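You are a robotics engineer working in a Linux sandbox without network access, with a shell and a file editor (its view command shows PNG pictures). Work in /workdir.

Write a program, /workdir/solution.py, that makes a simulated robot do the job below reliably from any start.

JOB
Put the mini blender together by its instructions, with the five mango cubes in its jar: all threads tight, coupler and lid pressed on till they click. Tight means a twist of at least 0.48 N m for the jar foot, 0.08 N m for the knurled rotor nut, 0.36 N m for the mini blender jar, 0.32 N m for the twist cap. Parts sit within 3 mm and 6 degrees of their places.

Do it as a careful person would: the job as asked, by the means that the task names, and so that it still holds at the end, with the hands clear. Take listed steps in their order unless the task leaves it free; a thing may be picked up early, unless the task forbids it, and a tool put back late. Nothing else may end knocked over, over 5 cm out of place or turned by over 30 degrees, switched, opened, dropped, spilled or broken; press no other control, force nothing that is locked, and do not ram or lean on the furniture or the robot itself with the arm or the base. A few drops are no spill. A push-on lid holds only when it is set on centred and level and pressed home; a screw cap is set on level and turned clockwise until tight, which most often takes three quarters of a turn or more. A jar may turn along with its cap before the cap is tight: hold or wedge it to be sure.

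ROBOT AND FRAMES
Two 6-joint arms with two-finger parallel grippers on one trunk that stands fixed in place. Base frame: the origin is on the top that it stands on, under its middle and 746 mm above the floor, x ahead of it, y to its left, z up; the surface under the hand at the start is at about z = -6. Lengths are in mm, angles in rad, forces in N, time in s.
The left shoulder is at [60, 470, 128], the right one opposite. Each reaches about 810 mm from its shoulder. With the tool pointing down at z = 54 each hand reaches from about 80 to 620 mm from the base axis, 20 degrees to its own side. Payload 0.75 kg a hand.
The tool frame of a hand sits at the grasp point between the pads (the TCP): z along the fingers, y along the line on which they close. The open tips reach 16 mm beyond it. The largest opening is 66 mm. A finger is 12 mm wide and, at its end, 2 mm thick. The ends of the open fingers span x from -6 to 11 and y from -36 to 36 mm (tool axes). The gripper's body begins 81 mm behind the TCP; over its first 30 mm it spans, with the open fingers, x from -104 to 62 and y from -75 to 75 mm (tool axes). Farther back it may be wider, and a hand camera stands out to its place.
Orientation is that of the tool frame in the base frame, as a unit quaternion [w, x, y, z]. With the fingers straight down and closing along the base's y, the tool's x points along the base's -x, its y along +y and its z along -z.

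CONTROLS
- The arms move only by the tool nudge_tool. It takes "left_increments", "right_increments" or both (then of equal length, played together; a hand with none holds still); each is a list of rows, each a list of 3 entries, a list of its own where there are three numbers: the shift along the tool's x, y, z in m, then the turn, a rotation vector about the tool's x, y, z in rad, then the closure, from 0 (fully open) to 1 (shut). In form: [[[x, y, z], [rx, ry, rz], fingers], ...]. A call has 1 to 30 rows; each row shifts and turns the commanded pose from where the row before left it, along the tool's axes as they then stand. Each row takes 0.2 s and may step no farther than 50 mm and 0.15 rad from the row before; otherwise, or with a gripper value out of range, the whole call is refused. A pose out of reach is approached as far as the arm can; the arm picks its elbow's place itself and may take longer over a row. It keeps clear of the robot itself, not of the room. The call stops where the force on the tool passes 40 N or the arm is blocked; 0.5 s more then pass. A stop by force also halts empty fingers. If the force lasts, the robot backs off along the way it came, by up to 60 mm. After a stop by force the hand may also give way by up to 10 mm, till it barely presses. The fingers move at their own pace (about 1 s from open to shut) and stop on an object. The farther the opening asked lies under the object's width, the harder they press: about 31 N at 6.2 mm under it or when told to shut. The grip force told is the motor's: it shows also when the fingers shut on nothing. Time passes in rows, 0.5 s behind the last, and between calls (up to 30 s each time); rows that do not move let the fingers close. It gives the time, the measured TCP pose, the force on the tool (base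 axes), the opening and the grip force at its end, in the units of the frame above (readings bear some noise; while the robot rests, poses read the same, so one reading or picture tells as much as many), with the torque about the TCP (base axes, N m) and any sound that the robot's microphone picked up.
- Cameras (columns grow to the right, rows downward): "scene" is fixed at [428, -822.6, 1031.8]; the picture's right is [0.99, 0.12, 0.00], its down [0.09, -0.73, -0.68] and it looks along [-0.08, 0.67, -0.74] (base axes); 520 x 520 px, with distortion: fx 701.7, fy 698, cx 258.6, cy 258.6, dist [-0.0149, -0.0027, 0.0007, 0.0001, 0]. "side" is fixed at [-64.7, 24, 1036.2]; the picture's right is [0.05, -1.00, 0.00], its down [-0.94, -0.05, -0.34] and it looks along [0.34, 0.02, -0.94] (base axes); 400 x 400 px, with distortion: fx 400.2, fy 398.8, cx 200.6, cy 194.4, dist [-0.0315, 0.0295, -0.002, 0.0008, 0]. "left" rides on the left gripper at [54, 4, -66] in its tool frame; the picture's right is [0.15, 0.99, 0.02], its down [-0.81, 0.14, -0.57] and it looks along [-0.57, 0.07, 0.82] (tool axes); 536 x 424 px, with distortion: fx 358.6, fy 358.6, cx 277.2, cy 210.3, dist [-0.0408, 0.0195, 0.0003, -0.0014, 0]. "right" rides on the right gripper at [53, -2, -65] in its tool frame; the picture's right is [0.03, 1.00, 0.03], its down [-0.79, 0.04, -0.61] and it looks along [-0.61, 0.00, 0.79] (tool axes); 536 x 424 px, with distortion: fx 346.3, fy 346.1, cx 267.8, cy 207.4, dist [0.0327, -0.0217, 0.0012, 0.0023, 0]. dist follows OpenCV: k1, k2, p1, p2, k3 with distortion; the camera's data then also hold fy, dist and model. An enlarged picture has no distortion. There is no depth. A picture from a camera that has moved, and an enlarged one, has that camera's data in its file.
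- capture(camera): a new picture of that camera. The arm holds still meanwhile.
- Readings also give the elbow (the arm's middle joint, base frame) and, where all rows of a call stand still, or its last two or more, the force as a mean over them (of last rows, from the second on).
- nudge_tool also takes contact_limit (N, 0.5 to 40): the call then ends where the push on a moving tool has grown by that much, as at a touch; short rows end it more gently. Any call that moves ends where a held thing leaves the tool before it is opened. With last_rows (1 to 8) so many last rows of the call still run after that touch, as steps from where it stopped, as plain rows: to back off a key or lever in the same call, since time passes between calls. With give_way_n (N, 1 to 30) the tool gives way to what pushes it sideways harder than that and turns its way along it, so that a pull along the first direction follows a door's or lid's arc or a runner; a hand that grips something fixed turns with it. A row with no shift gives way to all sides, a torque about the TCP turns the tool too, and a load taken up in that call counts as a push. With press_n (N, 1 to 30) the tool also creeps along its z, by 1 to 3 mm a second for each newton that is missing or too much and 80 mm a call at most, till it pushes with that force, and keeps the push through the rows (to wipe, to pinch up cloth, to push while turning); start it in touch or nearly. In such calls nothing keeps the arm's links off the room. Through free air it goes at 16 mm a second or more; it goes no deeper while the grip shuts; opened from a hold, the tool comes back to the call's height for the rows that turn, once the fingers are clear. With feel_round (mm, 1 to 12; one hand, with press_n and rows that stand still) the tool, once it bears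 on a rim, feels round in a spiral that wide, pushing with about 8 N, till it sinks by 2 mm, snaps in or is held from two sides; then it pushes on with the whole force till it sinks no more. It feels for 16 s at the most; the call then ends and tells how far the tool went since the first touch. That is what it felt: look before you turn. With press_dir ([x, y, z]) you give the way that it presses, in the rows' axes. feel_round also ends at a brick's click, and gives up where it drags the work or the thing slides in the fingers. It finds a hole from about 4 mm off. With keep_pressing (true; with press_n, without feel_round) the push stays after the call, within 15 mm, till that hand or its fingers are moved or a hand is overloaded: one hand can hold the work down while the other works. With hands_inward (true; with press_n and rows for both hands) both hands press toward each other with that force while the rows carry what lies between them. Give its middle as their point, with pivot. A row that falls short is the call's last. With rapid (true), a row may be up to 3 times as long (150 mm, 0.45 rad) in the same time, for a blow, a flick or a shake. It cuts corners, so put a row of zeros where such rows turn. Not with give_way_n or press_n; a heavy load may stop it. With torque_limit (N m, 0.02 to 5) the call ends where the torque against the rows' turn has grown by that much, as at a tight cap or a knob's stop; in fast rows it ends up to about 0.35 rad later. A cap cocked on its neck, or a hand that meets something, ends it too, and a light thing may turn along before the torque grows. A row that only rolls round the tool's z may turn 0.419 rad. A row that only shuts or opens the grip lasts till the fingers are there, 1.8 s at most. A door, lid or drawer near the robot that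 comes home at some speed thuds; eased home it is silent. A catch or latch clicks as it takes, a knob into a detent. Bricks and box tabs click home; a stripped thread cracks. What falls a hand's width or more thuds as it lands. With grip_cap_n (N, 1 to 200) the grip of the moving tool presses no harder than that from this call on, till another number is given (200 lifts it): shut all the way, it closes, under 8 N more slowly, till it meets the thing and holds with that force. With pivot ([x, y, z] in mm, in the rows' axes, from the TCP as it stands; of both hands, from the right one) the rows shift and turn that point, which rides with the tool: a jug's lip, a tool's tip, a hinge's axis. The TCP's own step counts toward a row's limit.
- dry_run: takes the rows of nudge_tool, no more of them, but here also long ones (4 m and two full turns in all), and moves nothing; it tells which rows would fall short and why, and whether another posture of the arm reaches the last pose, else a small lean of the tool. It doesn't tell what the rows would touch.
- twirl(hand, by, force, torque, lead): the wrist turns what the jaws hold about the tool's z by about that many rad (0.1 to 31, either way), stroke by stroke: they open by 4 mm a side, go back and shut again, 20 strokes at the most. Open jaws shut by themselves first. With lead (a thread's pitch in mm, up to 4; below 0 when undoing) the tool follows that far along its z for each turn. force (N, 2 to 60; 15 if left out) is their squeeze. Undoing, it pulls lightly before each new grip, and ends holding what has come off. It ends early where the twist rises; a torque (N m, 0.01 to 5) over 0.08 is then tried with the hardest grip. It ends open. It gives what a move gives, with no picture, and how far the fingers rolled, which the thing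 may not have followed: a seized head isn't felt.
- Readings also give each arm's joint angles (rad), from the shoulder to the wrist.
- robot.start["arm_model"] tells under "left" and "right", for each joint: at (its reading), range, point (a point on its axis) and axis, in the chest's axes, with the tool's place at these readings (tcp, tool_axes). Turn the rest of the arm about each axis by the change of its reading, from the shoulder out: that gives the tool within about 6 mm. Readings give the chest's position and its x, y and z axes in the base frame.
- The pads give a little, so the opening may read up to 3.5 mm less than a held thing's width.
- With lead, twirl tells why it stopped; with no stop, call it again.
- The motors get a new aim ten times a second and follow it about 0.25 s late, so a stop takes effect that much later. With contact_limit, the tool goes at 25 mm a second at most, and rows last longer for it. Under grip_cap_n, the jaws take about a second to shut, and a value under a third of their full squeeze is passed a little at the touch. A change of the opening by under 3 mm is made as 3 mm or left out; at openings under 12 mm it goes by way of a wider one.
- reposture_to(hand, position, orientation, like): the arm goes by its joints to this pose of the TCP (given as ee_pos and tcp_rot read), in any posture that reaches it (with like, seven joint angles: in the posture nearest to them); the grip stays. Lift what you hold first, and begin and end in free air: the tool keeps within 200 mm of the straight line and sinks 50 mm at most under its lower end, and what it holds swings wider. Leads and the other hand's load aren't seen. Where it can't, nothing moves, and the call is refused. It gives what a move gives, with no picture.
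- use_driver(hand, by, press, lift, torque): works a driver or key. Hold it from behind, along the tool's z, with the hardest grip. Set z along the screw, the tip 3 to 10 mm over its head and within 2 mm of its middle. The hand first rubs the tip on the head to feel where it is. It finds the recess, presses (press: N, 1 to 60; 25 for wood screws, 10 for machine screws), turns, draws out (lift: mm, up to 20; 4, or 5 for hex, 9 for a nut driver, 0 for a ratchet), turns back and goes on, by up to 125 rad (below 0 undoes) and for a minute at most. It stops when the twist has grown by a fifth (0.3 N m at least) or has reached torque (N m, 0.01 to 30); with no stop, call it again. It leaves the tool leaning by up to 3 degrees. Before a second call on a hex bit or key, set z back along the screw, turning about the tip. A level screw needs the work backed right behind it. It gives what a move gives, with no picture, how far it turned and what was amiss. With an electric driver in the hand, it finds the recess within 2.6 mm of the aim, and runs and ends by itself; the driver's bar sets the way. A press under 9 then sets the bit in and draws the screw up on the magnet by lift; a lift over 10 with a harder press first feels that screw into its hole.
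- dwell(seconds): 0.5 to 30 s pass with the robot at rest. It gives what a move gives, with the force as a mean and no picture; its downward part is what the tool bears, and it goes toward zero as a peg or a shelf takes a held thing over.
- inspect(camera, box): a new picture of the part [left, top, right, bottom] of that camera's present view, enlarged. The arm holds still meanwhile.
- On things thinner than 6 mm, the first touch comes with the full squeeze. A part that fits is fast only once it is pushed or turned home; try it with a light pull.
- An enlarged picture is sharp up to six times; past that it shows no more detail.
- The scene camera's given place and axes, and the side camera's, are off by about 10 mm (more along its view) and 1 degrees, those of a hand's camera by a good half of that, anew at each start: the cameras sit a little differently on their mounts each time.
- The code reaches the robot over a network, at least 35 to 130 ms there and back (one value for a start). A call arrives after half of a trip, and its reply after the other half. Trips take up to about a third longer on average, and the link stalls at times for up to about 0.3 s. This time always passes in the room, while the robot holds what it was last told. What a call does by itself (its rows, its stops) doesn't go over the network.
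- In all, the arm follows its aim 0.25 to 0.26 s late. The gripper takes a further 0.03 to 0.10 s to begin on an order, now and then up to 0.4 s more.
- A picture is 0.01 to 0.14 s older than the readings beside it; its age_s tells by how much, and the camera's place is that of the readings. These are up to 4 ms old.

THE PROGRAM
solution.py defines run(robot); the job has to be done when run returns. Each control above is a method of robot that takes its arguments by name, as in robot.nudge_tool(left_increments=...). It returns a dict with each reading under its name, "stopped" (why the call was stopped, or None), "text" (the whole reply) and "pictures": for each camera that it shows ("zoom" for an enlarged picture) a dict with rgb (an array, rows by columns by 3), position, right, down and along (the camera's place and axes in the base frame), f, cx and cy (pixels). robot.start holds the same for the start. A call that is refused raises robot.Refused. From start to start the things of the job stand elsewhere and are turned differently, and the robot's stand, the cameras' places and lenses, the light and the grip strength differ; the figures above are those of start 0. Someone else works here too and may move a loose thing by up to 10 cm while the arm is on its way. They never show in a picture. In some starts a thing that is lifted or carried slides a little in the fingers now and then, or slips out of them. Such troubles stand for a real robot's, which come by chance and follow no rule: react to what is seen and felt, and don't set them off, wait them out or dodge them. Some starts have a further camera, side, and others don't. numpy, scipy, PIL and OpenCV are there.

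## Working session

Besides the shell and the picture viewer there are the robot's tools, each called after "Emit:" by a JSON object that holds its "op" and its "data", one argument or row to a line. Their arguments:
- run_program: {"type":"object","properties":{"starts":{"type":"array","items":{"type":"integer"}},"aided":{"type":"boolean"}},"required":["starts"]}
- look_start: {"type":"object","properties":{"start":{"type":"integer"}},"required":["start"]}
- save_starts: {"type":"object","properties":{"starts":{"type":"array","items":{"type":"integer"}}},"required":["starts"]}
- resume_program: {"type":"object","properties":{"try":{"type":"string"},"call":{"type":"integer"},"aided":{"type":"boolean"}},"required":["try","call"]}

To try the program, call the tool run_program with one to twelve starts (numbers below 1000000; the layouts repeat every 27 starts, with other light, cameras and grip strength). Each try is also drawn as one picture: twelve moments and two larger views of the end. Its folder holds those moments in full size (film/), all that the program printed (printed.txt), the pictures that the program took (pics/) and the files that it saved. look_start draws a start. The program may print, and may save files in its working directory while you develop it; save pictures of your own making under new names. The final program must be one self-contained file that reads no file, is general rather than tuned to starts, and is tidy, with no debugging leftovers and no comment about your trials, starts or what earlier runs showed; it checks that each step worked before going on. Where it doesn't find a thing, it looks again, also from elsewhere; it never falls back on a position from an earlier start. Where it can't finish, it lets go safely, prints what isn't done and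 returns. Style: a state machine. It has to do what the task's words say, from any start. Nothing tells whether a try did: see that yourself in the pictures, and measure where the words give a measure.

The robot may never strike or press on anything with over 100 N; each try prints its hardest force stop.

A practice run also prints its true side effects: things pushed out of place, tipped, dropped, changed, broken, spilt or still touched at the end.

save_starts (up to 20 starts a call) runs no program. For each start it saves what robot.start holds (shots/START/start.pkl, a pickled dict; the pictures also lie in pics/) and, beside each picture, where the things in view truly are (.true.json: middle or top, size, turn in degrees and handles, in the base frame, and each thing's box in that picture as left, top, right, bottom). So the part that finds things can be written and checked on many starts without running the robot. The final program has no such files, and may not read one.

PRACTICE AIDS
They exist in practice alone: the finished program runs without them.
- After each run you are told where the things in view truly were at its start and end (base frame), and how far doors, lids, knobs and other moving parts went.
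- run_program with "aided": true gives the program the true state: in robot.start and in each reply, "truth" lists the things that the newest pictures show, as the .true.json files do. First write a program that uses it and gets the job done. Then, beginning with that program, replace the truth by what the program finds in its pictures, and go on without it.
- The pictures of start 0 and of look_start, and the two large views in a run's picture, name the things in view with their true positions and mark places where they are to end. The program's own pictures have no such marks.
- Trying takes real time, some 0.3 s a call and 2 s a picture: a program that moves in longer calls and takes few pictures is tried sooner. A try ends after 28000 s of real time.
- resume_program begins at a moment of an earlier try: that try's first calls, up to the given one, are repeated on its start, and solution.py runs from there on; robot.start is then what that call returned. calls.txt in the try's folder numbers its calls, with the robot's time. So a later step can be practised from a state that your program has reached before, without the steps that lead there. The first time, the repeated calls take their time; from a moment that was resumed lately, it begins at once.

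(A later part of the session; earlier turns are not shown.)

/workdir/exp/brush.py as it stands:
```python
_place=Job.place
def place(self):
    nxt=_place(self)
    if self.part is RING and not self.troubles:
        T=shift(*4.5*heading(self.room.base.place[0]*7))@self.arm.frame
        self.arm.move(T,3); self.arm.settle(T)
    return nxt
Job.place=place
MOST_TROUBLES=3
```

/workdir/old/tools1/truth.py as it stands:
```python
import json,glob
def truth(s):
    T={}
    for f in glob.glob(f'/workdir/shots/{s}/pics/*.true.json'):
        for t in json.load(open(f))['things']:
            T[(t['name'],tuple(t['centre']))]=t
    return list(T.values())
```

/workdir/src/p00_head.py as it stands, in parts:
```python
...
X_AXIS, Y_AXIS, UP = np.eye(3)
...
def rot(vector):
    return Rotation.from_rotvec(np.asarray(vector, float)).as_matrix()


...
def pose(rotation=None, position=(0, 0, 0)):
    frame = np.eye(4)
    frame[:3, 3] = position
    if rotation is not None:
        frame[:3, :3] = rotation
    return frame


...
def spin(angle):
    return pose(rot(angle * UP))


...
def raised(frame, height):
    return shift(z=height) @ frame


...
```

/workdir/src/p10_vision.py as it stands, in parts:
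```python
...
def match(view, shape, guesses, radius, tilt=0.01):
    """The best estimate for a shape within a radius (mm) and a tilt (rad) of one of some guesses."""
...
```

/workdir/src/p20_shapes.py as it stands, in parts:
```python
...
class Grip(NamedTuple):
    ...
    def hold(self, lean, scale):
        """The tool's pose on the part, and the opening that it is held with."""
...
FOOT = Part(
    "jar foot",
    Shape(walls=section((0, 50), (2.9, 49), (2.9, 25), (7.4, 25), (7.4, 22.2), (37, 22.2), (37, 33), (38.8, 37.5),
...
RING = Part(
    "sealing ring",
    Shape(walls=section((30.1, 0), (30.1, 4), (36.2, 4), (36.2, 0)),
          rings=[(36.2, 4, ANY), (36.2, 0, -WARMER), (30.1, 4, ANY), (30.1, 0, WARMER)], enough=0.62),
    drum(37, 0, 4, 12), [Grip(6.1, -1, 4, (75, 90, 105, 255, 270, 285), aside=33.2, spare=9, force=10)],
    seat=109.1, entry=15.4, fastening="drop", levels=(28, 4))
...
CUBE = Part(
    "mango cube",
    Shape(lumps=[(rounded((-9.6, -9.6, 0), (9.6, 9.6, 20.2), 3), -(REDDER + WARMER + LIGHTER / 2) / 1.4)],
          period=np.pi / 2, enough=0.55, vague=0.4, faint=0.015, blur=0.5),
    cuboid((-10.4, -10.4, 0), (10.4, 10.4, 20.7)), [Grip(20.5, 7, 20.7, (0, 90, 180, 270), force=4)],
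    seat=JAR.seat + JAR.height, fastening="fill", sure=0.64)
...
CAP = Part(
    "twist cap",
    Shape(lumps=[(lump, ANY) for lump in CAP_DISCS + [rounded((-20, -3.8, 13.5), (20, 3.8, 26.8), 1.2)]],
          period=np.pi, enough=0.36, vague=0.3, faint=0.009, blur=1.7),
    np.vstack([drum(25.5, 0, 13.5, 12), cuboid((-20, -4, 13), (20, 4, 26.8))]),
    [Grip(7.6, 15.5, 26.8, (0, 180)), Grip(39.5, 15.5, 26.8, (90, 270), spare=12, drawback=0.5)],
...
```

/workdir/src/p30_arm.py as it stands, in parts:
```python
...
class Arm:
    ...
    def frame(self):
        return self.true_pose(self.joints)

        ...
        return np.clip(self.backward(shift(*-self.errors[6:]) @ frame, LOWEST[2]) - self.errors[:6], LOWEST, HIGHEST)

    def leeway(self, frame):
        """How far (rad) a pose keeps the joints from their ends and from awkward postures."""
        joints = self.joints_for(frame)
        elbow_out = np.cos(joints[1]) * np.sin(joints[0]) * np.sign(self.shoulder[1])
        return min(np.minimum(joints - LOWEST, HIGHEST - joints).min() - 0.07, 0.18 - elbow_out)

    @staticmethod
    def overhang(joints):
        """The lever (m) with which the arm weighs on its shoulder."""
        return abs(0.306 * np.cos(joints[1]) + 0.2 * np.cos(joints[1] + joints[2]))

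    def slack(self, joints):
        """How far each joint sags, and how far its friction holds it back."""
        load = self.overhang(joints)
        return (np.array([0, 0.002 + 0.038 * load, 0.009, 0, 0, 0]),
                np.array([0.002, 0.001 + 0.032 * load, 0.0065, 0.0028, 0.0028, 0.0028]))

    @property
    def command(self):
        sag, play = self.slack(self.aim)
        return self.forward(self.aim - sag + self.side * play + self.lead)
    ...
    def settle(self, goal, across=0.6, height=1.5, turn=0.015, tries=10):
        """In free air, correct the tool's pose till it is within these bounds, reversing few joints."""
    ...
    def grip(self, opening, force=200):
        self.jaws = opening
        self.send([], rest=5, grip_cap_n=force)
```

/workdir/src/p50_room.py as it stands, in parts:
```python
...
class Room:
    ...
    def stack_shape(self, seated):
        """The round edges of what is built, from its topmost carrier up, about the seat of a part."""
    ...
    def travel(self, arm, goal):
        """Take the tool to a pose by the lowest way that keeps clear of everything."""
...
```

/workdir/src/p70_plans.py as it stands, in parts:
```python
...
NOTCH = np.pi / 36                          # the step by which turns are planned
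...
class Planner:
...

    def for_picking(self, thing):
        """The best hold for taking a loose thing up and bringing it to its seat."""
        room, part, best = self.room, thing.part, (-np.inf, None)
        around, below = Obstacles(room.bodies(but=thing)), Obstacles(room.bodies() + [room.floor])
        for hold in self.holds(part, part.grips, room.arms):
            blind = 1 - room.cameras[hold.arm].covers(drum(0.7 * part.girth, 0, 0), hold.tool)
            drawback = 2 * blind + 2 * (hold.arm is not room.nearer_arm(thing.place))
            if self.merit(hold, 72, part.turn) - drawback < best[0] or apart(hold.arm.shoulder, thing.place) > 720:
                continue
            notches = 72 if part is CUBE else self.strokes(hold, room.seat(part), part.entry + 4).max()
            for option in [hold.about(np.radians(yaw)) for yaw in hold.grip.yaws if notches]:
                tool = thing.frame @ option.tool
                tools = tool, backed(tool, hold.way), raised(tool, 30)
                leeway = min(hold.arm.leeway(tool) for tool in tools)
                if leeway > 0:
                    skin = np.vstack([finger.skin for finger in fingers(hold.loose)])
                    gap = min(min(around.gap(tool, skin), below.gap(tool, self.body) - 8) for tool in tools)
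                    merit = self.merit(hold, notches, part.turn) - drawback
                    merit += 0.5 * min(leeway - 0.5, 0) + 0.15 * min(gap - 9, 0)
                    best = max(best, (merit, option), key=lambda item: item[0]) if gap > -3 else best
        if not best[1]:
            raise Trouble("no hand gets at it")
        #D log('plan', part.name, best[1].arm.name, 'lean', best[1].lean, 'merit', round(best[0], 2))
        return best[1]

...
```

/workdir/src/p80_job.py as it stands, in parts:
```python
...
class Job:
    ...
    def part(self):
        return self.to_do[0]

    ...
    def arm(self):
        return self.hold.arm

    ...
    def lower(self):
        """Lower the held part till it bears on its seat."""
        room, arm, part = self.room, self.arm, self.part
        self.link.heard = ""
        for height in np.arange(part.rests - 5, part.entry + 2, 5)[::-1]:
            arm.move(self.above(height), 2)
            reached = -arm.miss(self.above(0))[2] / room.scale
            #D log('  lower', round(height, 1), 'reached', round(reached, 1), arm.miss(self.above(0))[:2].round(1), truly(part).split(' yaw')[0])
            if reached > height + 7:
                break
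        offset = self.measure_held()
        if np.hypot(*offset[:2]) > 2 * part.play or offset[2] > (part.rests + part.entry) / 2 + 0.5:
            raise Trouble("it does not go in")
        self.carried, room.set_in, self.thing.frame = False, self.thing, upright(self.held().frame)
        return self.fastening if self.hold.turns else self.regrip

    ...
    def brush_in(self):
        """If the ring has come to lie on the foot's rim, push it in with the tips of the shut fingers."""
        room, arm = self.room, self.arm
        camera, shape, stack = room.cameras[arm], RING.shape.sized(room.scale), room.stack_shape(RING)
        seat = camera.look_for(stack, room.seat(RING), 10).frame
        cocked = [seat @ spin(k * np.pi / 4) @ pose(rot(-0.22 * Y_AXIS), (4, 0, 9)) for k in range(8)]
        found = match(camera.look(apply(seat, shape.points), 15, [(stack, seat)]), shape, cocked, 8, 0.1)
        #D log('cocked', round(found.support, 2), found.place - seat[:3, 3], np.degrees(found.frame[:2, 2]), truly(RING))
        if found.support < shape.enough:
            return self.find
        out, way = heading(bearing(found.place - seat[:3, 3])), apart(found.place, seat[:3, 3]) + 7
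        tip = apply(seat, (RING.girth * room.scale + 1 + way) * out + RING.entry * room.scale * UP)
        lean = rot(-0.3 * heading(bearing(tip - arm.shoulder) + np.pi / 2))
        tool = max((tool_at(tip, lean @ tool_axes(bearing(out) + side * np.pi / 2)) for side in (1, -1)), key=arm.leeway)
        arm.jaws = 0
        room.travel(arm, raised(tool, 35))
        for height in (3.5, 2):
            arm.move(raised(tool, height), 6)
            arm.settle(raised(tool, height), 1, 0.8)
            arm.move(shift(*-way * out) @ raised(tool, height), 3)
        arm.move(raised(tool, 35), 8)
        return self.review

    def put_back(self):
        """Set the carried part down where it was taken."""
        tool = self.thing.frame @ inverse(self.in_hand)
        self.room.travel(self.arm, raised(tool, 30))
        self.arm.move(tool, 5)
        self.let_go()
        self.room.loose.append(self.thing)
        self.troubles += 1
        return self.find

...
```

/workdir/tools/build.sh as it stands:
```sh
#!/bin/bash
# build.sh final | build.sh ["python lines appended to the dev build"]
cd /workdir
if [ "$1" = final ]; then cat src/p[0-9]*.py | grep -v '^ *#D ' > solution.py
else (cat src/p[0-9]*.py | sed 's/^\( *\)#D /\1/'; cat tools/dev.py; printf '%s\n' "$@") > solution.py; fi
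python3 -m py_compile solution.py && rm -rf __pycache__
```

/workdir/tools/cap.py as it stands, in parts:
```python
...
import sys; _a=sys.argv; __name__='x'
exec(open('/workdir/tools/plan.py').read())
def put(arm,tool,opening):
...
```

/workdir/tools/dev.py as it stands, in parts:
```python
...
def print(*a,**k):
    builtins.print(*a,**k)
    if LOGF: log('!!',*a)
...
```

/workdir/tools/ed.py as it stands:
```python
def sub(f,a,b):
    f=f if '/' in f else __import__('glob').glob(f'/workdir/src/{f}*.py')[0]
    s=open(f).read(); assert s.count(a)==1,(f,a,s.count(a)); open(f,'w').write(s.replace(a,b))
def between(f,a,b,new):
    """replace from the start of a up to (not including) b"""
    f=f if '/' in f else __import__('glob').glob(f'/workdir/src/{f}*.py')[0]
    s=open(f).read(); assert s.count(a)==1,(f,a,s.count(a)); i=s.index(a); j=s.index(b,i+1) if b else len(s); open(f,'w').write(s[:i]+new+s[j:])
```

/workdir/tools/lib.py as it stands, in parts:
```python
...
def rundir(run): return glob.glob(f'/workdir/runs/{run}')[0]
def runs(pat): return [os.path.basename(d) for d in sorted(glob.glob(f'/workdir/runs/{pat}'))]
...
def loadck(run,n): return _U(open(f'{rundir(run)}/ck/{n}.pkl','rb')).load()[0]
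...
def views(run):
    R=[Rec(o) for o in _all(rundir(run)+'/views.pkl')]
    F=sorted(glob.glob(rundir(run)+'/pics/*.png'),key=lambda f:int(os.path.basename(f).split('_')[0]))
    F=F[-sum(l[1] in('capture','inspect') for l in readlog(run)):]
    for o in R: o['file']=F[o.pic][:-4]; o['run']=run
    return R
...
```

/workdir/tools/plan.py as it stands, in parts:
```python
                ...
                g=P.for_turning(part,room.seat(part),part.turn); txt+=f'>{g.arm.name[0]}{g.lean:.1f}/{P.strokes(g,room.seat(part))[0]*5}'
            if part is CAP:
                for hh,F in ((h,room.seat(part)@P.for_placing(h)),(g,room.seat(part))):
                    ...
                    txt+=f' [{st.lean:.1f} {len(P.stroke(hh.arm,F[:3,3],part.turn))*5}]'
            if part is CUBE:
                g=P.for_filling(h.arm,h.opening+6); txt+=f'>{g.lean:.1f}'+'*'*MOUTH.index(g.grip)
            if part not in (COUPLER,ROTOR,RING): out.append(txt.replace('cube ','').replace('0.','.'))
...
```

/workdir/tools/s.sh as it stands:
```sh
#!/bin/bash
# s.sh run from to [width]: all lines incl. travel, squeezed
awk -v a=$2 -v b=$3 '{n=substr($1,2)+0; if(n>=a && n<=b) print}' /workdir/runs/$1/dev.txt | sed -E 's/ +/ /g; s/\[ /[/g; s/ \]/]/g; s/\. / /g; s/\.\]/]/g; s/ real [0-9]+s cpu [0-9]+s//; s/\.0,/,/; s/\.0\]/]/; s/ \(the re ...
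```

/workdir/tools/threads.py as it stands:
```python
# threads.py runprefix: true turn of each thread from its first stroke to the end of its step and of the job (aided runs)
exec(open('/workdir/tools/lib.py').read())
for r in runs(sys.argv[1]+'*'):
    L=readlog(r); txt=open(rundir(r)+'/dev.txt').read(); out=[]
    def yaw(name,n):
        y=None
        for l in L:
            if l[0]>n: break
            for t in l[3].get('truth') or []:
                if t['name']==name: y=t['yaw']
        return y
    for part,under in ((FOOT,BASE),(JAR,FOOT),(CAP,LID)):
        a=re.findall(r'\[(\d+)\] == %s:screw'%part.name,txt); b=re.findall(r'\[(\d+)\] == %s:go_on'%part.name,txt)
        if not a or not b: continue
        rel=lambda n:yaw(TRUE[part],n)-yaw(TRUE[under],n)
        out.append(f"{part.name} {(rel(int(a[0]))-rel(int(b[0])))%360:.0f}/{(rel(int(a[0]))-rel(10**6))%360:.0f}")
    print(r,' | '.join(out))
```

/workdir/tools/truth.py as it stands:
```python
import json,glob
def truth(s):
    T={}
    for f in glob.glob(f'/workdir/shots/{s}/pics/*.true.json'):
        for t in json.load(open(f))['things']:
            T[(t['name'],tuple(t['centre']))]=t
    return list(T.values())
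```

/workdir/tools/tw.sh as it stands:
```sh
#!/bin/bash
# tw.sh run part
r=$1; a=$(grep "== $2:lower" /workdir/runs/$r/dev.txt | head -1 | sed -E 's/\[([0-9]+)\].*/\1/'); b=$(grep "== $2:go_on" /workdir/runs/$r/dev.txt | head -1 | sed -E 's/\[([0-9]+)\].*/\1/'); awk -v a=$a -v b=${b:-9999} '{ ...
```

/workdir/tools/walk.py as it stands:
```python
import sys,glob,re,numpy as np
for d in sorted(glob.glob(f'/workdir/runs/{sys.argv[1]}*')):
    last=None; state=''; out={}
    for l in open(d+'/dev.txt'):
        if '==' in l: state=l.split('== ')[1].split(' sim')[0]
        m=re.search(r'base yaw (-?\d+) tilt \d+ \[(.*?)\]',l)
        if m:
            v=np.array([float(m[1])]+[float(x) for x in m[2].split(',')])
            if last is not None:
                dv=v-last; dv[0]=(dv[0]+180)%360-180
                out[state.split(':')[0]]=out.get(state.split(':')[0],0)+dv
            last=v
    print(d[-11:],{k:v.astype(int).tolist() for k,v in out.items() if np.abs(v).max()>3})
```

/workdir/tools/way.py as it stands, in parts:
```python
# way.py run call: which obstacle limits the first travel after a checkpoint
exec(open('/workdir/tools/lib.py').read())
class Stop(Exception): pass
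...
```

```bash
cd /workdir && cat > /tmp/a.py <<'E'
exec(open('/workdir/tools/lib.py').read())
for r in runs('057*')+['054_start48']:
    for o in [o for o in views(r) if o.kind is RING and o.state=='review'][:4]:
        seat=o.guess; v=o.view; job=loadck(r,max(c for c in (int(os.path.basename(f)[:-4]) for f in glob.glob(rundir(r)+'/ck/*')) if c<o.n))
        v.blockers.append((job.room.stack_shape(RING),seat))
        cocked=[seat@spin(k*np.pi/4)@pose(rot(-.22*Y_AXIS),(4,0,9)) for k in range(8)]
        f=match(v,o.sh,cocked,8,.1)
        print(r,o.n,round(f.support,2),f.place-seat[:3,3],np.degrees(f.frame[:2,2]),np.subtract(o.truth['sealing ring']['centre'],o.truth['jar foot']['centre']),o.truth['sealing ring']['tilt'])
E
python3 /tmp/a.py
```

```text
057_start48 252 0.85 [-4.39  2.95  9.37] [ 10.98 -10.09] [-3.  3. 11.] 15
057_start48 254 0.84 [-4.62  3.24  9.56] [11.14 -9.9 ] [-3.  3. 11.] 15
057_start48 256 0.8 [-4.42  3.3  10.03] [ 11.22 -10.23] [-3.  3. 11.] 15
057_start48 317 0.85 [-3.2   2.61  9.59] [ 11.   -10.25] [-3.  3. 11.] 15
057_start54 272 0.87 [-7.47 -2.29 10.96] [13.58  6.32] [-5. -2. 12.] 16
057_start54 274 0.88 [-7.51 -1.93 10.99] [14.18  6.99] [-5. -2. 12.] 16
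057_start54 276 0.84 [-7.59 -2.02 10.37] [13.91  6.68] [-5. -2. 12.] 16
057_start54 337 0.82 [-5.14 -3.26 10.7 ] [13.63  6.29] [-5. -2. 12.] 16
057_start58 267 0.93 [-1.28 -4.87  8.12] [ 1.91 14.82] [ 0. -3.  9.] 14
057_start58 269 0.8 [-1.35 -4.78  9.02] [ 1.51 14.62] [ 0. -3.  9.] 14
057_start58 271 0.76 [-1.78 -4.09  9.01] [ 2.77 13.24] [ 0. -3.  9.] 14
057_start58 333 0.91 [-1.33 -5.12  8.43] [ 2.06 14.27] [ 0. -3.  9.] 14
054_start48 591 0.44 [-3.75  2.18 12.18] [11.67  3.29] [ -20.  108. -107.] 0
054_start48 593 0.6 [-2.11  0.9   0.02] [ 3.83 -4.03] [ -20.  108. -107.] 0
054_start48 595 0.46 [-11.07   6.93  11.5 ] [11.99 -1.91] [ -20.  108. -107.] 0
054_start48 637 0.81 [ 3.52 -1.03 10.61] [-9.4 -0.6] [ 3.  0. 12.] 9
```

```bash
cd /workdir && python3 - <<'E'
exec(open('/workdir/tools/ed.py').read())
sub('p80',"        if found.support < shape.enough:\n            return self.find","        if found.support < shape.enough or found.place[2] < seat[2, 3] + 4:\n            return self.find")
E
tools/build.sh "SKIP=[COUPLER,NUT]" "STOP='mango cube:find'" "$(cat exp/brush.py)"
```

```text
(no output)
```

Emit:
{"op": "run_program", "data": {
  "starts": [48,64,54,50,58],
  "aided": true
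}}

```text
start 48: the program ran to its end; ended at 810 s after 445 calls; force stops 0; side effects: none; picture: runs/058_start48/film.png
truly, at the start (base frame, mm): mini blender base middle [412.0, 37.0, 45.0], turned 66.0 degrees; four-winged rotor middle [284.0, 425.0, 9.0], turned -120.0 degrees; sealing ring middle [450.0, 387.0, 28.0], turned 84.0 degrees; mango cube middle [291.0, 345.0, 11.0], turned -114.0 degrees; mango cube middle [350.0, -279.0, 19.0], turned -34.0 degrees; mango cube middle [323.0, -222.0, 19.0], turned 9.0 degrees; mango cube middle [303.0, -259.0, 19.0], turned -173.0 degrees; mango cube middle [190.0, -234.0, 7.0], turned 23.0 degrees; drive coupler middle [261.0, 252.0, 8.0], turned -166.0 degrees; jar foot middle [447.0, 269.0, 26.0], turned -29.0 degrees; knurled rotor nut middle [357.0, -234.0, 16.0], turned -7.0 degrees; mini blender jar middle [464.0, -137.0, 65.0], turned 99.0 degrees; mini blender lid middle [302.0, -134.0, 16.0], turned -126.0 degrees; twist cap middle [443.0, -275.0, 14.0], turned -7.0 degrees; blender parts tray middle [367.0, 336.0, 11.0], turned -96.0 degrees; blender jar tray middle [367.0, -191.0, 3.0], turned -89.0 degrees
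truly, at the end (base frame, mm): mini blender base middle [405.0, 39.0, 45.0], turned 46.0 degrees; four-winged rotor middle [405.0, 39.0, 116.0], turned -97.0 degrees; sealing ring middle [405.0, 38.0, 107.0], turned -136.0 degrees; mango cube middle [290.0, 345.0, 11.0], turned -114.0 degrees; mango cube middle [350.0, -279.0, 19.0], turned -34.0 degrees; mango cube middle [323.0, -222.0, 19.0], turned 9.0 degrees; mango cube middle [303.0, -259.0, 19.0], turned -173.0 degrees; mango cube middle [190.0, -234.0, 7.0], turned 23.0 degrees; drive coupler middle [261.0, 252.0, 8.0], turned -166.0 degrees; jar foot middle [405.0, 39.0, 106.0], turned 73.0 degrees; knurled rotor nut middle [357.0, -234.0, 16.0], turned -7.0 degrees; mini blender jar middle [397.0, 22.0, 173.0], turned -114.0 degrees; mini blender lid middle [302.0, -134.0, 16.0], turned -126.0 degrees; twist cap middle [443.0, -275.0, 14.0], turned -7.0 degrees; blender jar tray middle [367.0, -191.0, 3.0], turned -89.0 degrees; small fruit board middle [319.0, -253.0, 4.0], turned -91.0 degrees
sealing ring, check: it does not sit right

start 64: the program ran to its end; ended at 741 s after 385 calls; force stops 0; side effects: none; picture: runs/058_start64/film.png
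truly, at the start (base frame, mm): mini blender base middle [380.0, 32.0, 45.0], turned -165.0 degrees; four-winged rotor middle [284.0, 363.0, 9.0], turned -84.0 degrees; sealing ring middle [432.0, 362.0, 26.0], turned -82.0 degrees; mango cube middle [262.0, -304.0, 20.0], turned -110.0 degrees; mango cube middle [251.0, -269.0, 20.0], turned 28.0 degrees; mango cube middle [312.0, -313.0, 20.0], turned -131.0 degrees; mango cube middle [324.0, -256.0, 20.0], turned -167.0 degrees; mango cube middle [173.0, -247.0, 8.0], turned 171.0 degrees; drive coupler middle [280.0, 253.0, 9.0], turned 127.0 degrees; jar foot middle [409.0, 235.0, 26.0], turned 165.0 degrees; knurled rotor nut middle [307.0, 277.0, 10.0], turned 174.0 degrees; mini blender jar middle [448.0, -170.0, 65.0], turned -91.0 degrees; mini blender lid middle [290.0, -156.0, 17.0], turned -109.0 degrees; twist cap middle [428.0, -301.0, 15.0], turned -48.0 degrees; mini blender leaflet middle [619.0, 41.0, 125.0], turned -88.0 degrees; small fruit board middle [303.0, -288.0, 6.0], turned 91.0 degrees
truly, at the end (base frame, mm): mini blender base middle [383.0, 36.0, 45.0], turned -171.0 degrees; four-winged rotor middle [382.0, 36.0, 114.0], turned 32.0 degrees; sealing ring middle [382.0, 36.0, 106.0], turned 76.0 degrees; mango cube middle [262.0, -304.0, 20.0], turned -110.0 degrees; mango cube middle [251.0, -269.0, 20.0], turned 28.0 degrees; mango cube middle [312.0, -313.0, 20.0], turned -131.0 degrees; mango cube middle [324.0, -256.0, 20.0], turned -167.0 degrees; mango cube middle [173.0, -247.0, 8.0], turned 171.0 degrees; drive coupler middle [280.0, 253.0, 9.0], turned 127.0 degrees; jar foot middle [383.0, 36.0, 105.0], turned -56.0 degrees; knurled rotor nut middle [307.0, 277.0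, 10.0], turned 174.0 degrees; mini blender jar middle [387.0, 53.0, 170.0], turned 75.0 degrees; mini blender lid middle [290.0, -156.0, 17.0], turned -109.0 degrees; twist cap middle [428.0, -301.0, 15.0], turned -48.0 degrees; mini blender leaflet middle [619.0, 41.0, 125.0], turned -88.0 degrees; blender jar tray middle [358.0, -227.0, 5.0], turned -88.0 degrees
sealing ring, check: it does not sit right

start 54: the program ran to its end; ended at 837 s after 417 calls; force stops 0; side effects: none; picture: runs/058_start54/film.png
truly, at the start (base frame, mm): mini blender base middle [422.0, 70.0, 44.0], turned 29.0 degrees; four-winged rotor middle [278.0, 427.0, 6.0], turned -37.0 degrees; sealing ring middle [397.0, 428.0, 24.0], turned 96.0 degrees; mango cube middle [245.0, -271.0, 17.0], turned 174.0 degrees; mango cube middle [261.0, -228.0, 17.0], turned -22.0 degrees; mango cube middle [324.0, -269.0, 17.0], turned -99.0 degrees; mango cube middle [320.0, -225.0, 17.0], turned 128.0 degrees; mango cube middle [175.0, -216.0, 5.0], turned -157.0 degrees; drive coupler middle [233.0, 281.0, 6.0], turned 69.0 degrees; jar foot middle [385.0, 316.0, 24.0], turned 12.0 degrees; knurled rotor nut middle [267.0, 364.0, 6.0], turned -156.0 degrees; mini blender jar middle [442.0, -147.0, 65.0], turned -53.0 degrees; mini blender lid middle [290.0, -126.0, 14.0], turned -42.0 degrees; twist cap middle [440.0, -245.0, 12.0], turned -26.0 degrees; blender jar tray middle [358.0, -182.0, 1.0], turned -89.0 degrees; small fruit board middle [310.0, -244.0, 2.0], turned 91.0 degrees
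truly, at the end (base frame, mm): mini blender base middle [421.0, 70.0, 44.0], turned 29.0 degrees; four-winged rotor middle [422.0, 70.0, 118.0], turned 36.0 degrees; sealing ring middle [422.0, 70.0, 109.0], turned -100.0 degrees; mango cube middle [245.0, -271.0, 17.0], turned 174.0 degrees; mango cube middle [261.0, -228.0, 17.0], turned -22.0 degrees; mango cube middle [324.0, -269.0, 17.0], turned -100.0 degrees; mango cube middle [320.0, -225.0, 17.0], turned 128.0 degrees; mango cube middle [175.0, -216.0, 5.0], turned -157.0 degrees; drive coupler middle [233.0, 281.0, 6.0], turned 69.0 degrees; jar foot middle [421.0, 70.0, 108.0], turned 123.0 degrees; knurled rotor nut middle [267.0, 364.0, 6.0], turned -156.0 degrees; mini blender jar middle [453.0, -133.0, 65.0], turned -47.0 degrees; mini blender lid middle [290.0, -126.0, 14.0], turned -42.0 degrees; twist cap middle [440.0, -245.0, 12.0], turned -26.0 degrees; green mango bottle middle [403.0, -551.0, 64.0], turned 48.0 degrees; blender parts tray middle [330.0, 363.0, 8.0], turned -84.0 degrees
Not done: jar, mango cube, mango cube, mango cube, mango cube, mango cube, lid, twist cap

start 50: the program ran to its end; ended at 727 s after 387 calls; force stops 0; side effects: none; picture: runs/058_start50/film.png
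truly, at the start (base frame, mm): mini blender base middle [379.0, 25.0, 47.0], turned -20.0 degrees; four-winged rotor middle [352.0, 334.0, 10.0], turned -26.0 degrees; sealing ring middle [467.0, 309.0, 28.0], turned 80.0 degrees; mango cube middle [353.0, -287.0, 20.0], turned 66.0 degrees; mango cube middle [301.0, -288.0, 20.0], turned -49.0 degrees; mango cube middle [359.0, 247.0, 13.0], turned -150.0 degrees; mango cube middle [299.0, -332.0, 20.0], turned -94.0 degrees; mango cube middle [138.0, -322.0, 9.0], turned -142.0 degrees; drive coupler middle [291.0, 193.0, 10.0], turned 67.0 degrees; jar foot middle [440.0, 191.0, 28.0], turned 64.0 degrees; knurled rotor nut middle [355.0, -330.0, 18.0], turned 108.0 degrees; mini blender jar middle [411.0, -213.0, 68.0], turned -78.0 degrees; mini blender lid middle [287.0, -179.0, 18.0], turned 145.0 degrees; twist cap middle [419.0, -326.0, 16.0], turned -138.0 degrees; small fruit board middle [286.0, -308.0, 6.0], turned -88.0 degrees; blender jar tray middle [338.0, -261.0, 5.0], turned -95.0 degrees
truly, at the end (base frame, mm): mini blender base middle [373.0, 23.0, 47.0], turned -27.0 degrees; four-winged rotor middle [373.0, 23.0, 120.0], turned 67.0 degrees; sealing ring middle [372.0, 23.0, 111.0], turned -125.0 degrees; mango cube middle [353.0, -287.0, 20.0], turned 66.0 degrees; mango cube middle [301.0, -288.0, 20.0], turned -49.0 degrees; mango cube middle [359.0, 247.0, 13.0], turned -150.0 degrees; mango cube middle [299.0, -332.0, 20.0], turned -94.0 degrees; mango cube middle [138.0, -322.0, 9.0], turned -142.0 degrees; drive coupler middle [290.0, 193.0, 10.0], turned 67.0 degrees; jar foot middle [373.0, 23.0, 110.0], turned -168.0 degrees; knurled rotor nut middle [355.0, -330.0, 18.0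], turned 108.0 degrees; mini blender jar middle [370.0, 42.0, 178.0], turned 98.0 degrees; mini blender lid middle [287.0, -179.0, 18.0], turned 145.0 degrees; twist cap middle [419.0, -326.0, 16.0], turned -138.0 degrees; blender jar tray middle [338.0, -261.0, 5.0], turned -95.0 degrees; small fruit board middle [286.0, -308.0, 6.0], turned -88.0 degrees

start 58: the program ran to its end; ended at 693 s after 370 calls; force stops 0; side effects: none; picture: runs/058_start58/film.png
truly, at the start (base frame, mm): mini blender base middle [367.0, 54.0, 45.0], turned 142.0 degrees; four-winged rotor middle [276.0, 364.0, 9.0], turned 63.0 degrees; sealing ring middle [425.0, 350.0, 27.0], turned 87.0 degrees; mango cube middle [178.0, -322.0, 20.0], turned 114.0 degrees; mango cube middle [190.0, -271.0, 20.0], turned -19.0 degrees; mango cube middle [291.0, 307.0, 12.0], turned 146.0 degrees; mango cube middle [256.0, -261.0, 20.0], turned -109.0 degrees; mango cube middle [111.0, -240.0, 8.0], turned -8.0 degrees; drive coupler middle [260.0, 248.0, 9.0], turned 179.0 degrees; jar foot middle [414.0, 219.0, 26.0], turned 54.0 degrees; knurled rotor nut middle [256.0, -327.0, 18.0], turned 129.0 degrees; mini blender jar middle [381.0, -181.0, 66.0], turned -38.0 degrees; mini blender lid middle [244.0, -162.0, 17.0], turned -122.0 degrees; twist cap middle [367.0, -327.0, 15.0], turned -75.0 degrees; blender jar tray middle [300.0, -233.0, 5.0], turned -93.0 degrees; small fruit board middle [248.0, -296.0, 6.0], turned 87.0 degrees
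truly, at the end (base frame, mm): mini blender base middle [366.0, 55.0, 45.0], turned 140.0 degrees; four-winged rotor middle [366.0, 54.0, 116.0], turned 87.0 degrees; sealing ring middle [366.0, 55.0, 107.0], turned -103.0 degrees; mango cube middle [178.0, -322.0, 20.0], turned 114.0 degrees; mango cube middle [190.0, -271.0, 20.0], turned -19.0 degrees; mango cube middle [291.0, 307.0, 12.0], turned 146.0 degrees; mango cube middle [256.0, -261.0, 20.0], turned -109.0 degrees; mango cube middle [111.0, -240.0, 8.0], turned -8.0 degrees; drive coupler middle [260.0, 248.0, 9.0], turned 179.0 degrees; jar foot middle [366.0, 55.0, 106.0], turned -156.0 degrees; knurled rotor nut middle [256.0, -327.0, 18.0], turned 129.0 degrees; mini blender jar middle [353.0, 68.0, 173.0], turned 134.0 degrees; mini blender lid middle [244.0, -162.0, 17.0], turned -122.0 degrees; twist cap middle [367.0, -327.0, 15.0], turned -75.0 degrees; blender jar tray middle [300.0, -233.0, 5.0], turned -93.0 degrees; mini blender leaflet middle [586.0, 0.0, 140.0], turned -95.0 degrees
rotor, lower: it does not go in
```

```bash
cd /workdir && python3 tools/walk.py 058; python3 tools/threads.py 058; grep cocked runs/058*/dev.txt | cut -c1-150; tools/tw.sh 058_start64 "jar foot"; tools/tw.sh 058_start58 "jar foot"; tools/tw.sh 058_start58 "jar" | cut -c1-250
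```

```text
058_start48 {'jar': [-18, -4, 2]}
058_start50 {'jar foot': [-4, -4, -2]}
058_start54 {}
058_start58 {}
058_start64 {'jar': [-4, 3, 3]}
058_start48 jar foot 92/91 | jar 276/276
058_start50 jar foot 91/91 | jar 274/274
058_start54 jar foot 91/91
058_start58 jar foot 91/90 | jar 275/275
058_start64 jar foot 90/91 | jar 274/274
runs/058_start48/dev.txt:[256] cocked 0.73 [ 2.34 -0.71  8.72] [-11.43   3.89] TRUE [ 3.  -1.   3.9] yaw -117 tilt 13 base yaw 64 tilt 0 [409.0, 37.0]
runs/058_start48/dev.txt:[275] cocked 0.72 [ 2.35 -0.73  8.71] [-11.06   3.95] TRUE [ 3.  -1.   3.9] yaw -117 tilt 13 base yaw 64 tilt 0 [409.0, 37.0]
runs/058_start64/dev.txt:[259] cocked 0.9 [-3.53  2.61 11.01] [ 8.55 -6.56] TRUE [-3.   3.   6.6] yaw 81 tilt 11 base yaw -167 tilt 0 [380.0, 33.0]
[119] plan turn jar foot left lean 0.4 grip 76 merit 1.6999999999999997
[127] gripped 57.0 58.2 [ 1.4 -0.5 2. ] [-0.2 0.1 1.6]
[129] stroke 32 stopped in row 4  turned 7 M [0.27 0.18 0. ] 57.0 [ 1. -0.5 0.9] TRUE [ 0. 0. -1.1] yaw 34 tilt 0 base yaw -165 tilt 0 [38.0@32.0]
[136] loose [(.08@8 .13@9 .12@11 .13@12 .12@13 .14@14)] 57.3 TRUE [ 0. 0. -0.6] yaw 28 tilt 0 base yaw -165 tilt 0 [38.0@33.0]
[138] stroke 27 stopped in row 23  turned 70 M [ 0.24 -0.29 0.06] 57.3 [ 0.3 -0.8 0.2] TRUE [ 0. 0. -1.1] yaw -28 tilt 0 base yaw -165 tilt 0 [38.0@32.0]
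[158] tight [(.3@71 .31@72 .33@73 .39@75 .46@76 .45@77 .48@78 .51@79 .53@81 .56@82 .58@84 .61@85 .62@86 .66@87 .65@89 .62@90 .53@91 .79@92 .9@93)] 57.3 TRUE [ 0. 0. -1.6] yaw -51 tilt 0 base yaw -166 tilt 0 [38.0@33.0]
[126] plan turn jar foot left lean 0.4 grip 76 merit 1.6999999999999997
[133] gripped 60.3 59.2 [-0.5 0.2 -0.9] [-0.5 -0. -0.8]
[136] stroke 32 None turned 79 M [-0.26 -0.73 0.49] 60.7 [0.5 0.5 0.6] TRUE [ 0. 0. -1.4] yaw -142 tilt 0 base yaw 142 tilt 0 [366.0@54.0]
[147] tight [(.52@80 .54@81 .56@83 .61@84 .63@85 .67@86 .65@87 .58@89 .7@90 .86@91)] 60.9 TRUE [ 0. 0. -1.9] yaw -154 tilt 0 base yaw 142 tilt 0 [366.0@54.0]
[329] plan turn jar left lean 0.5 grip 82.4 merit 1.8679938779914944
[337] gripped 48.4 48.3 [-0.3 -0.1 -0.2] [ 0.2 -0.3 -0.4]
[341] stroke 66 None turned 165 M [ 0.09 -0.5 0.24] 49.3 [-0.3 1.1 1.1] TRUE [0. 0.2 1. ] yaw -115 tilt 0 base yaw 142 tilt 0 [367.0@54.0]
[348] plan turn jar left lean 0.5 grip 82.4 merit 1.8679938779914944
[356] gripped 47.3 48.3 [-0.5 -0.5 -0.1] [-0. -0.8 0. ]
[359] stroke 47 stopped in row 15  turned 273 M [ 0.74 0.41 -0.31] 48.4 [-0.4 1.6 -0.1] TRUE [ 0.9 0. -0.5] yaw 137 tilt 0 base yaw 140 tilt 0 [366.0@55.0]
[363] tight [(.39@274 .64@275 .76@276)] 48.4 TRUE [ 1.2 -0.7 -0.5] yaw 134 tilt 0 base yaw 140 tilt 0 [366.0@55.0]
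```

```bash
cd /workdir && a=$(grep "== jar:pick" runs/058_start54/dev.txt | head -1 | sed -E 's/\[([0-9]+)\].*/\1/'); tools/s.sh 058_start54 $a 2000 250 | grep -v -e face -e "travel" | head -40; grep -e "plan jar " runs/054_start54/dev.txt runs/053_start27/dev.txt; tools/tw.sh 058_start48 jar | cut -c1-330; grep -B8 -A3 "does not go in" runs/058_start58/dev.txt | sed -E 's/ +/ /g' | cut -c1-240
```

```text
[276] located jar at [440.4 -131.7 0.9] off [10.2 -0.3 2.9]
[276] == jar:pick sim 503s
[276] plan jar right lean -0.7 merit -0.65
[278] seat at [432 68.3 -3.4] off [11 -1.7 2.6] 0.77
[280] take jar at [442.3 -132.8 1.2] off [12 -1.4 3.2] 0.71
[294] gripped 4.0 3.1 [0.7 -0.2 -2.6] [-0.1 0.3 -2.5]
[295] == jar:place sim 542s
[302] measure jar rel [-4.2 -5.9 38.8] tilt [0.5 -0.5] | moved [-1.7 0.4 -1.3] own [-1.2 -2 1.3](0.66) [1.2 1.2 -4.4](0.71) other [-0.6 2.3 0.4](0.58) [0.1 -1.2 -0.5](0.75) TRUE [-3.8 -6 39] yaw 15 tilt 2 base yaw 29 tilt 0 [421, 70]
[312] measure jar rel [-1.4 1.4 15.9] tilt [0.3 -0.9] | moved [-0.6 0.7 1.3] own [-0.6 -0.1 0.4](0.75) [0.7 0.8 -2.8](0.75) other [-0.1 -1.1 0.9](0.67) [-0.1 -1.9 0.6](0.73) TRUE [-0.1 0.7 15.5] yaw 22 tilt 1 base yaw 29 tilt 0 [421, 70]
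[327] measure jar rel [-1.4 -0.4 9.5] tilt [0.5 0] | moved [-0.4 -0 -0.8] own [-0.4 0 0.5](0.76) [0.5 0.5 -1.9](0.60) other [-0.1 -1.6 0](0.73) [-0.2 -1.8 0.2](0.73) TRUE [-0.3 -0.7 8.5] yaw 20 tilt 1 base yaw 29 tilt 0 [421, 70]
[327] == jar:put_back sim 584s
[334] == jar:find sim 613s
[339] located jar at [445.1 -125.7 0.9] off [9.4 0 2.9]
[339] == jar:pick sim 637s
[339] plan jar right lean -0.7 merit -0.65
[341] seat at [432 67.9 -2.3] off [11 -2.1 3.7] 0.81
[343] take jar at [447.1 -126.8 1.2] off [11.4 -1 3.2] 0.73
[351] gripped 4.5 3.1 [1.3 -1.6 -0.4] [0.2 -0.6 -0.6]
[352] == jar:place sim 663s
[359] measure jar rel [-7.7 -2.6 44.1] tilt [0.8 -2.6] | moved [-3.3 1.8 -1.8] own [-0.9 -2 1](0.62) [1 1 -3.6](0.71) other [0.8 0.1 0.1](0.65) [0.7 -1.9 0](0.78) TRUE [-6.4 -3.3 43] yaw 19 tilt 5 base yaw 29 tilt 0 [421, 70]
[359] == jar:put_back sim 679s
[366] == jar:find sim 708s
[371] located jar at [449.6 -117.8 1.1] off [9.9 0.2 3.1]
[371] == jar:pick sim 732s
[371] plan jar right lean -0.7 merit -0.65
[373] seat at [431.2 69.7 -2.1] off [10.2 -0.3 3.9] 0.82
[375] take jar at [451.3 -118.7 1.1] off [11.6 -0.7 3.1] 0.72
[384] gripped 4.5 3.1 [0.2 2.7 1.3] [-0 1.6 0.9]
[385] == jar:place sim 763s
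[392] measure jar rel [-9.9 -11.5 40] tilt [1.1 -0.8] | moved [-2.5 -1.8 -0.7] own [-2.2 -0.6 1.9](0.62) [0.5 0.5 -1.1](0.69) other [0.4 -0.7 -0.9](0.60) [-0.5 -0.8 -0.3](0.76) TRUE [-8.5 -12.3 40] yaw 32 tilt 1 base yaw 29 tilt 0 [421, 70]
[407] measure jar rel [0.1 1.4 12.9] tilt [-0.5 -0.5] | moved [0.3 0.6 -0.2] own [-0.1 0 0.7](0.56) [0.6 0.4 -2](0.62) other [-1 -0.3 -0.1](0.59) [-1 -0.2 0.3](0.74) TRUE [-0.5 0.5 13] yaw 26 tilt 1 base yaw 29 tilt 0 [421, 70]
[407] == jar:put_back sim 796s
[414] == jar:finish sim 825s
[417] !! Not done: jar, mango cube, mango cube, mango cube, mango cube, mango cube, lid, twist cap
runs/054_start54/dev.txt:[137] plan jar foot left lean 0.0 merit 0.34
runs/054_start54/dev.txt:[607] plan jar right lean -0.7 merit -0.65
runs/053_start27/dev.txt:[122] plan jar foot left lean 0.0 merit 0.34
runs/053_start27/dev.txt:[618] plan jar right lean -0.7 merit -0.65
[332] plan turn jar left lean 0.6 grip 82.4 merit 1.1943951023931954
[345] gripped 44.8 45.8 [-0.6 0.5 1. ] [-1.3 0. 0.3]
[348] stroke 50 None turned 125 M [ 0.51 -0.48 0.24] 45.5 [-1.3 0. 2. ] TRUE [0.1 1. 1.2] yaw 54 tilt 0 base yaw 63 tilt 0 [409.0@36.0]
[354] plan turn jar left lean 0.6 grip 82.4 merit 1.1943951023931954
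[360] gripped 45.5 45.8 [-0. 0.4 -0.2] [-0.8 -0.4 -0. ]
[362] stroke 50 stopped in row 3  turned 128 M [-0.33 0.02 -0.2 ] 46.0 [-0.9 -1.2 1.2] TRUE [-0.4 0.4 1.2] yaw 52 tilt 0 base yaw 63 tilt 0 [409.0@36.0]
[389] loose [(.24@128 .26@130 .27@132 .27@133 .28@134 .26@135 .13@136 .25@138 .27@138 .22@140 .24@142 .25@142 .24@144 .2@145 .24@147 .25@148 .27@149 .25@151 .22@152 .23@153 .2@155 .21@156 .19@157 .19@158 .19@160 .16@161)] 46.7 TRUE [-1.4 0.7 1.2] yaw 20 tilt 1 base yaw 63 tilt 1 [409.0@37.0]
[392] stroke 36 None turned 251 M [ 0.12 -0.32 0.2 ] 47.8 [-2.3 2. 1. ] TRUE [-0.6 0.3 0.2] yaw -69 tilt 0 base yaw 62 tilt 0 [408.0@36.0]
[398] plan turn jar left lean 0.4 grip 82.4 merit 0.7962634015954635
[413] gripped 49.1 50.8 [ 0. 2.4 -0.7] [-1.2 0.6 1.6]
[415] stroke 14 stopped in row 10  turned 270 M [-0.15 -0.06 -0.15] 49.2 [-0.4 -0.4 -0.2] TRUE [-0.6 0.5 -0.3] yaw -88 tilt 0 base yaw 62 tilt 0 [408.0@36.0]
[438] tight [(.14@271 .17@273 .15@274 .17@275 .17@277 .25@278 .21@279 .25@281 .25@282 .35@283 .36@284 .36@286 .5@287 .58@288 .54@289 .64@290 .6@291 .6@292 .61@294 .56@295 .42@297 .8@297)] 50.0 TRUE [ 0.2 0. -0.3] yaw -113 tilt 0 base yaw 46 tilt 0 [405.0@38.0]
[169] travel left [365.05 53.53 159.53] level 200 spare 4 gap 16 24
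[174] measure rotor rel [-2.1 0.4 43.9] tilt [-0.2 -0.9] | moved [ 0. 0.9 -1.1] own [-0.5 -0.2 -0.1](0.87) [ 0. 0. -0.2](0.78) other [ 4. 6.1 -2.1](0.87) [1. 0.5 0.2](0.89) TRUE [-2. 0. 43.5] yaw 85 tilt 0 base yaw 142 tilt 0 [367.0, 54.0]
[189] measure rotor rel [-1.3 -1.5 27.7] tilt [ 0.2 -0.1] | moved [-0.1 -0.7 1.1] own [-0.1 -0.5 0.5](0.79) [-0. 0.1 -0.2](0.77) other [ 3.8 5.8 -2.1](0.86) [1. 0.5 0.3](0.86) TRUE [-1. -1. 27.5] yaw 88 tilt 1 base yaw 142 tilt 0 [367.0, 54
[195] measure rotor rel [ 0.1 -0.6 26. ] tilt [-0.5 0.6] | moved [-0.1 -0.1 0.4] own [-0.2 -0.3 0.5](0.78) [-0. 0. -0.2](0.78) other [ 1.8 1.5 -0.7](0.86) [ 1.2 0.3 -0.1](0.86) TRUE [ 0. 0. 25.5] yaw 85 tilt 1 base yaw 142 tilt 0 [367.0, 54
[195] == rotor:lower sim 378s real 410s cpu 95s
[196] lower 25.0 reached 28.0 [-0.4 -1.1] TRUE [ 0. 2. 27.5]
[197] lower 20.0 reached 28.1 [-1.4 -0.6] TRUE [ 1. 1. 27.5]
[201] measure rotor rel [ 1.5 0.4 27.8] tilt [-0.7 0.5] | moved [-0.1 -0.2 -0. ] own [-0.2 -0.2 0.4](0.80) [-0. 0. -0.2](0.77) other [ 1.9 1.4 -0.7](0.86) [ 1.2 0.4 -0. ](0.86) TRUE [ 1. 1. 27.5] yaw 85 tilt 1 base yaw 142 tilt 0 [367.0, 54
[201] !! rotor, lower: it does not go in
[201] == rotor:recover sim 384s real 420s cpu 98s
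[203] face right [363.97 53.54 119.22] 280 [0.8 0. ] [-0. 0. 0. 0.15]
[203] travel right [ 281.5 -131.11 213.46] level 0 spare 49 gap 79 3
```

```bash
cd /workdir && python3 - <<'E'
exec(open('/workdir/tools/ed.py').read())
between('p70',"    @staticmethod\n    def merit","    def for_picking",'''    @staticmethod
    def merit(hold, notches, turn):
        """Room to turn, which also leaves reach to spare, counts for a hold; leaning counts against it."""
        wanted = max(turn * hold.turns + 0.4, 1.1)
        return min(notches * NOTCH, wanted) - 1.5 * abs(hold.lean) - hold.grip.drawback

''')
sub('p80',"np.arange(part.rests - 5, part.entry + 2, 5)","np.arange(part.rests - 5, part.entry - 1, 5)")
sub('p80',"""        self.room.travel(self.arm, raised(tool, 30))
""","""        self.room.travel(self.arm, raised(tool, 30))
        self.arm.settle(raised(tool, 20), 1.5, 3, 0.03)
""")
between('/workdir/tools/plan.py',"            if part is CAP:","            if part is CUBE:\n                g=","")
E
(timeout 560 python3 tools/plan.py "range(0,27,2)" > /tmp/c0.txt &) ; timeout 560 python3 tools/plan.py "range(1,27,2)" > /tmp/c1.txt; sleep 15; cat /tmp/c0.txt /tmp/c1.txt | sort -n | sed -E 's/( [lr]-?\.[0-9]>\.[0-9]\*?)+ lid/ .. lid/'
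```

```text
0 foot l.0*/160>l.4/140 nut l.1/180>l.1/180 jar r-.7*/35>l.6/130 .. lid r.9 cap r.9/55>l.6/105
1 foot l.0*/335>l.4/220 nut r.6/115>l.0/335 jar r-.6/45>l.0/335 .. lid r.7 cap r.8/85>l.1/140
2 foot l.0/160>l.4/150 nut r.7/140>l.1/185 jar r-.7/60>l.6/135 .. lid r.6 cap r.8/90>l.6/115
3 foot l.0/155>l.4/155 nut r.0/335>r.0/335 jar r-.1/75>r.6/150 .. lid r.3 cap r.6/130>l.8/130
4 foot l.0/200>l.4/165 nut r.7/135>l.0/335 jar r-.6/50>l.5/150 .. lid r-.7 cap r.8/85>l.5/120
5 foot l.0/335>l.4/180 nut r.6/120>l.0/335 jar r-.6/45>l.4/160 .. lid r-.7 cap r.8/80>l.4/120
6 foot l.0*/335>l.4/180 nut l.0/335>l.0/335 jar r-.4/55>l.3/160 .. lid r.5 cap r.8/120>l.4/130
7 foot l.0/170>l.4/165 nut l.0/335>l.0/335 jar r-.1/95>r.4/145 .. lid r-.4 cap r.5/130>l.7/130
8 foot l.0/125>l.4/145 nut r.4/270>r-.1/340 jar r.0/160>r.0/330 .. lid r.1 cap r.3/140>r.3/100
9 foot l.0/65>l.4/135 nut r.0/330>r.0/330 jar r.1/70>r.6/150 .. lid r.3 cap r.6/130>l1.0/125
10 foot l.0/160>l.4/150 nut l.1/180>l.1/180 jar r-.5/45>l.6/135 .. lid r.6 cap r.8/100>l.6/115
11 foot l.0/125>l.4/140 nut l.4/155>l.4/155 jar r-.4/50>l.6/120 .. lid r-.7 cap r.8/120>l.7/115
12 foot l.0/165>l.4/160 nut l.1/195>r.0/335 jar r.0/95>r.4/145 .. lid r-.4 cap r.5*/125>l.8/135
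13 foot l.0*/190>l.4/165 nut r.4/165>l.0/335 jar r-.3/55>l.6/155 .. lid r.4 cap r.7*/120>l.6/125
14 foot l.0/180>l.4/165 nut r.1/185>l.0/335 jar r-.2*/60>l.6/145 .. lid r.4 cap r.8*/130>l.7/130
15 foot l-.1/75>r.4/135 nut r.0/335>r.0/335 jar r-.1/65>r.6/145 .. lid r.3 cap r.5/110>l1.0/125
16 foot l.0/170>l.4/160 nut r.1/195>l.0/335 jar r-.2*/60>l.6/140 .. lid r.4 cap r.7/125>l.7/130
17 foot l.0*/335>l.4/185 nut r.7/120>l.0/330 jar r-.7*/50>l.2/180 .. lid r.7 cap r.9/90>l.4/130
18 foot l.0*/335>l.4/190 nut r.4/135>l.0/330 jar r-.4*/50>l.2/180 .. lid r.5 cap r.7/100>l.3/125
19 foot l.0/165>l.4/145 nut l.1/190>l.1/190 jar r-.7/50>l.6/135 .. lid r-.7 cap r.7/60>l.7/120
20 foot l.0/190>l.4/160 nut l.0/335>l.0/335 jar r-.6*/55>l.5/145 .. lid r.6 cap r.8*/95>l.5/115
21 foot l.0/135>l.4/135 nut r.5/95>l.3/150 jar r-.6/45>l.6/120 .. lid r.7 cap r.7/55>l.7/110
22 foot l.0*/175>l.4/160 nut r.3/165>l.0/335 jar r-.3*/55>l.6/145 .. lid r.4 cap r.7/115>l.6/125
23 foot l.0*/150>l.4/145 nut r.6/140>l.3/165 jar r-.5/45>l.6/125 .. lid r.6 cap r.8*/100>l.7/115
24 foot l.0/160>l.4/150 nut r.5/145>l.1/180 jar r-.5*/55>l.6/130 .. lid r.5 cap r.7/95>l.7/120
25 foot l.0/210>l.4/170 nut r.7/135>l.0/335 jar r-.6*/50>l.5/155 .. lid r.6 cap r.8/90>l.5/120
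```

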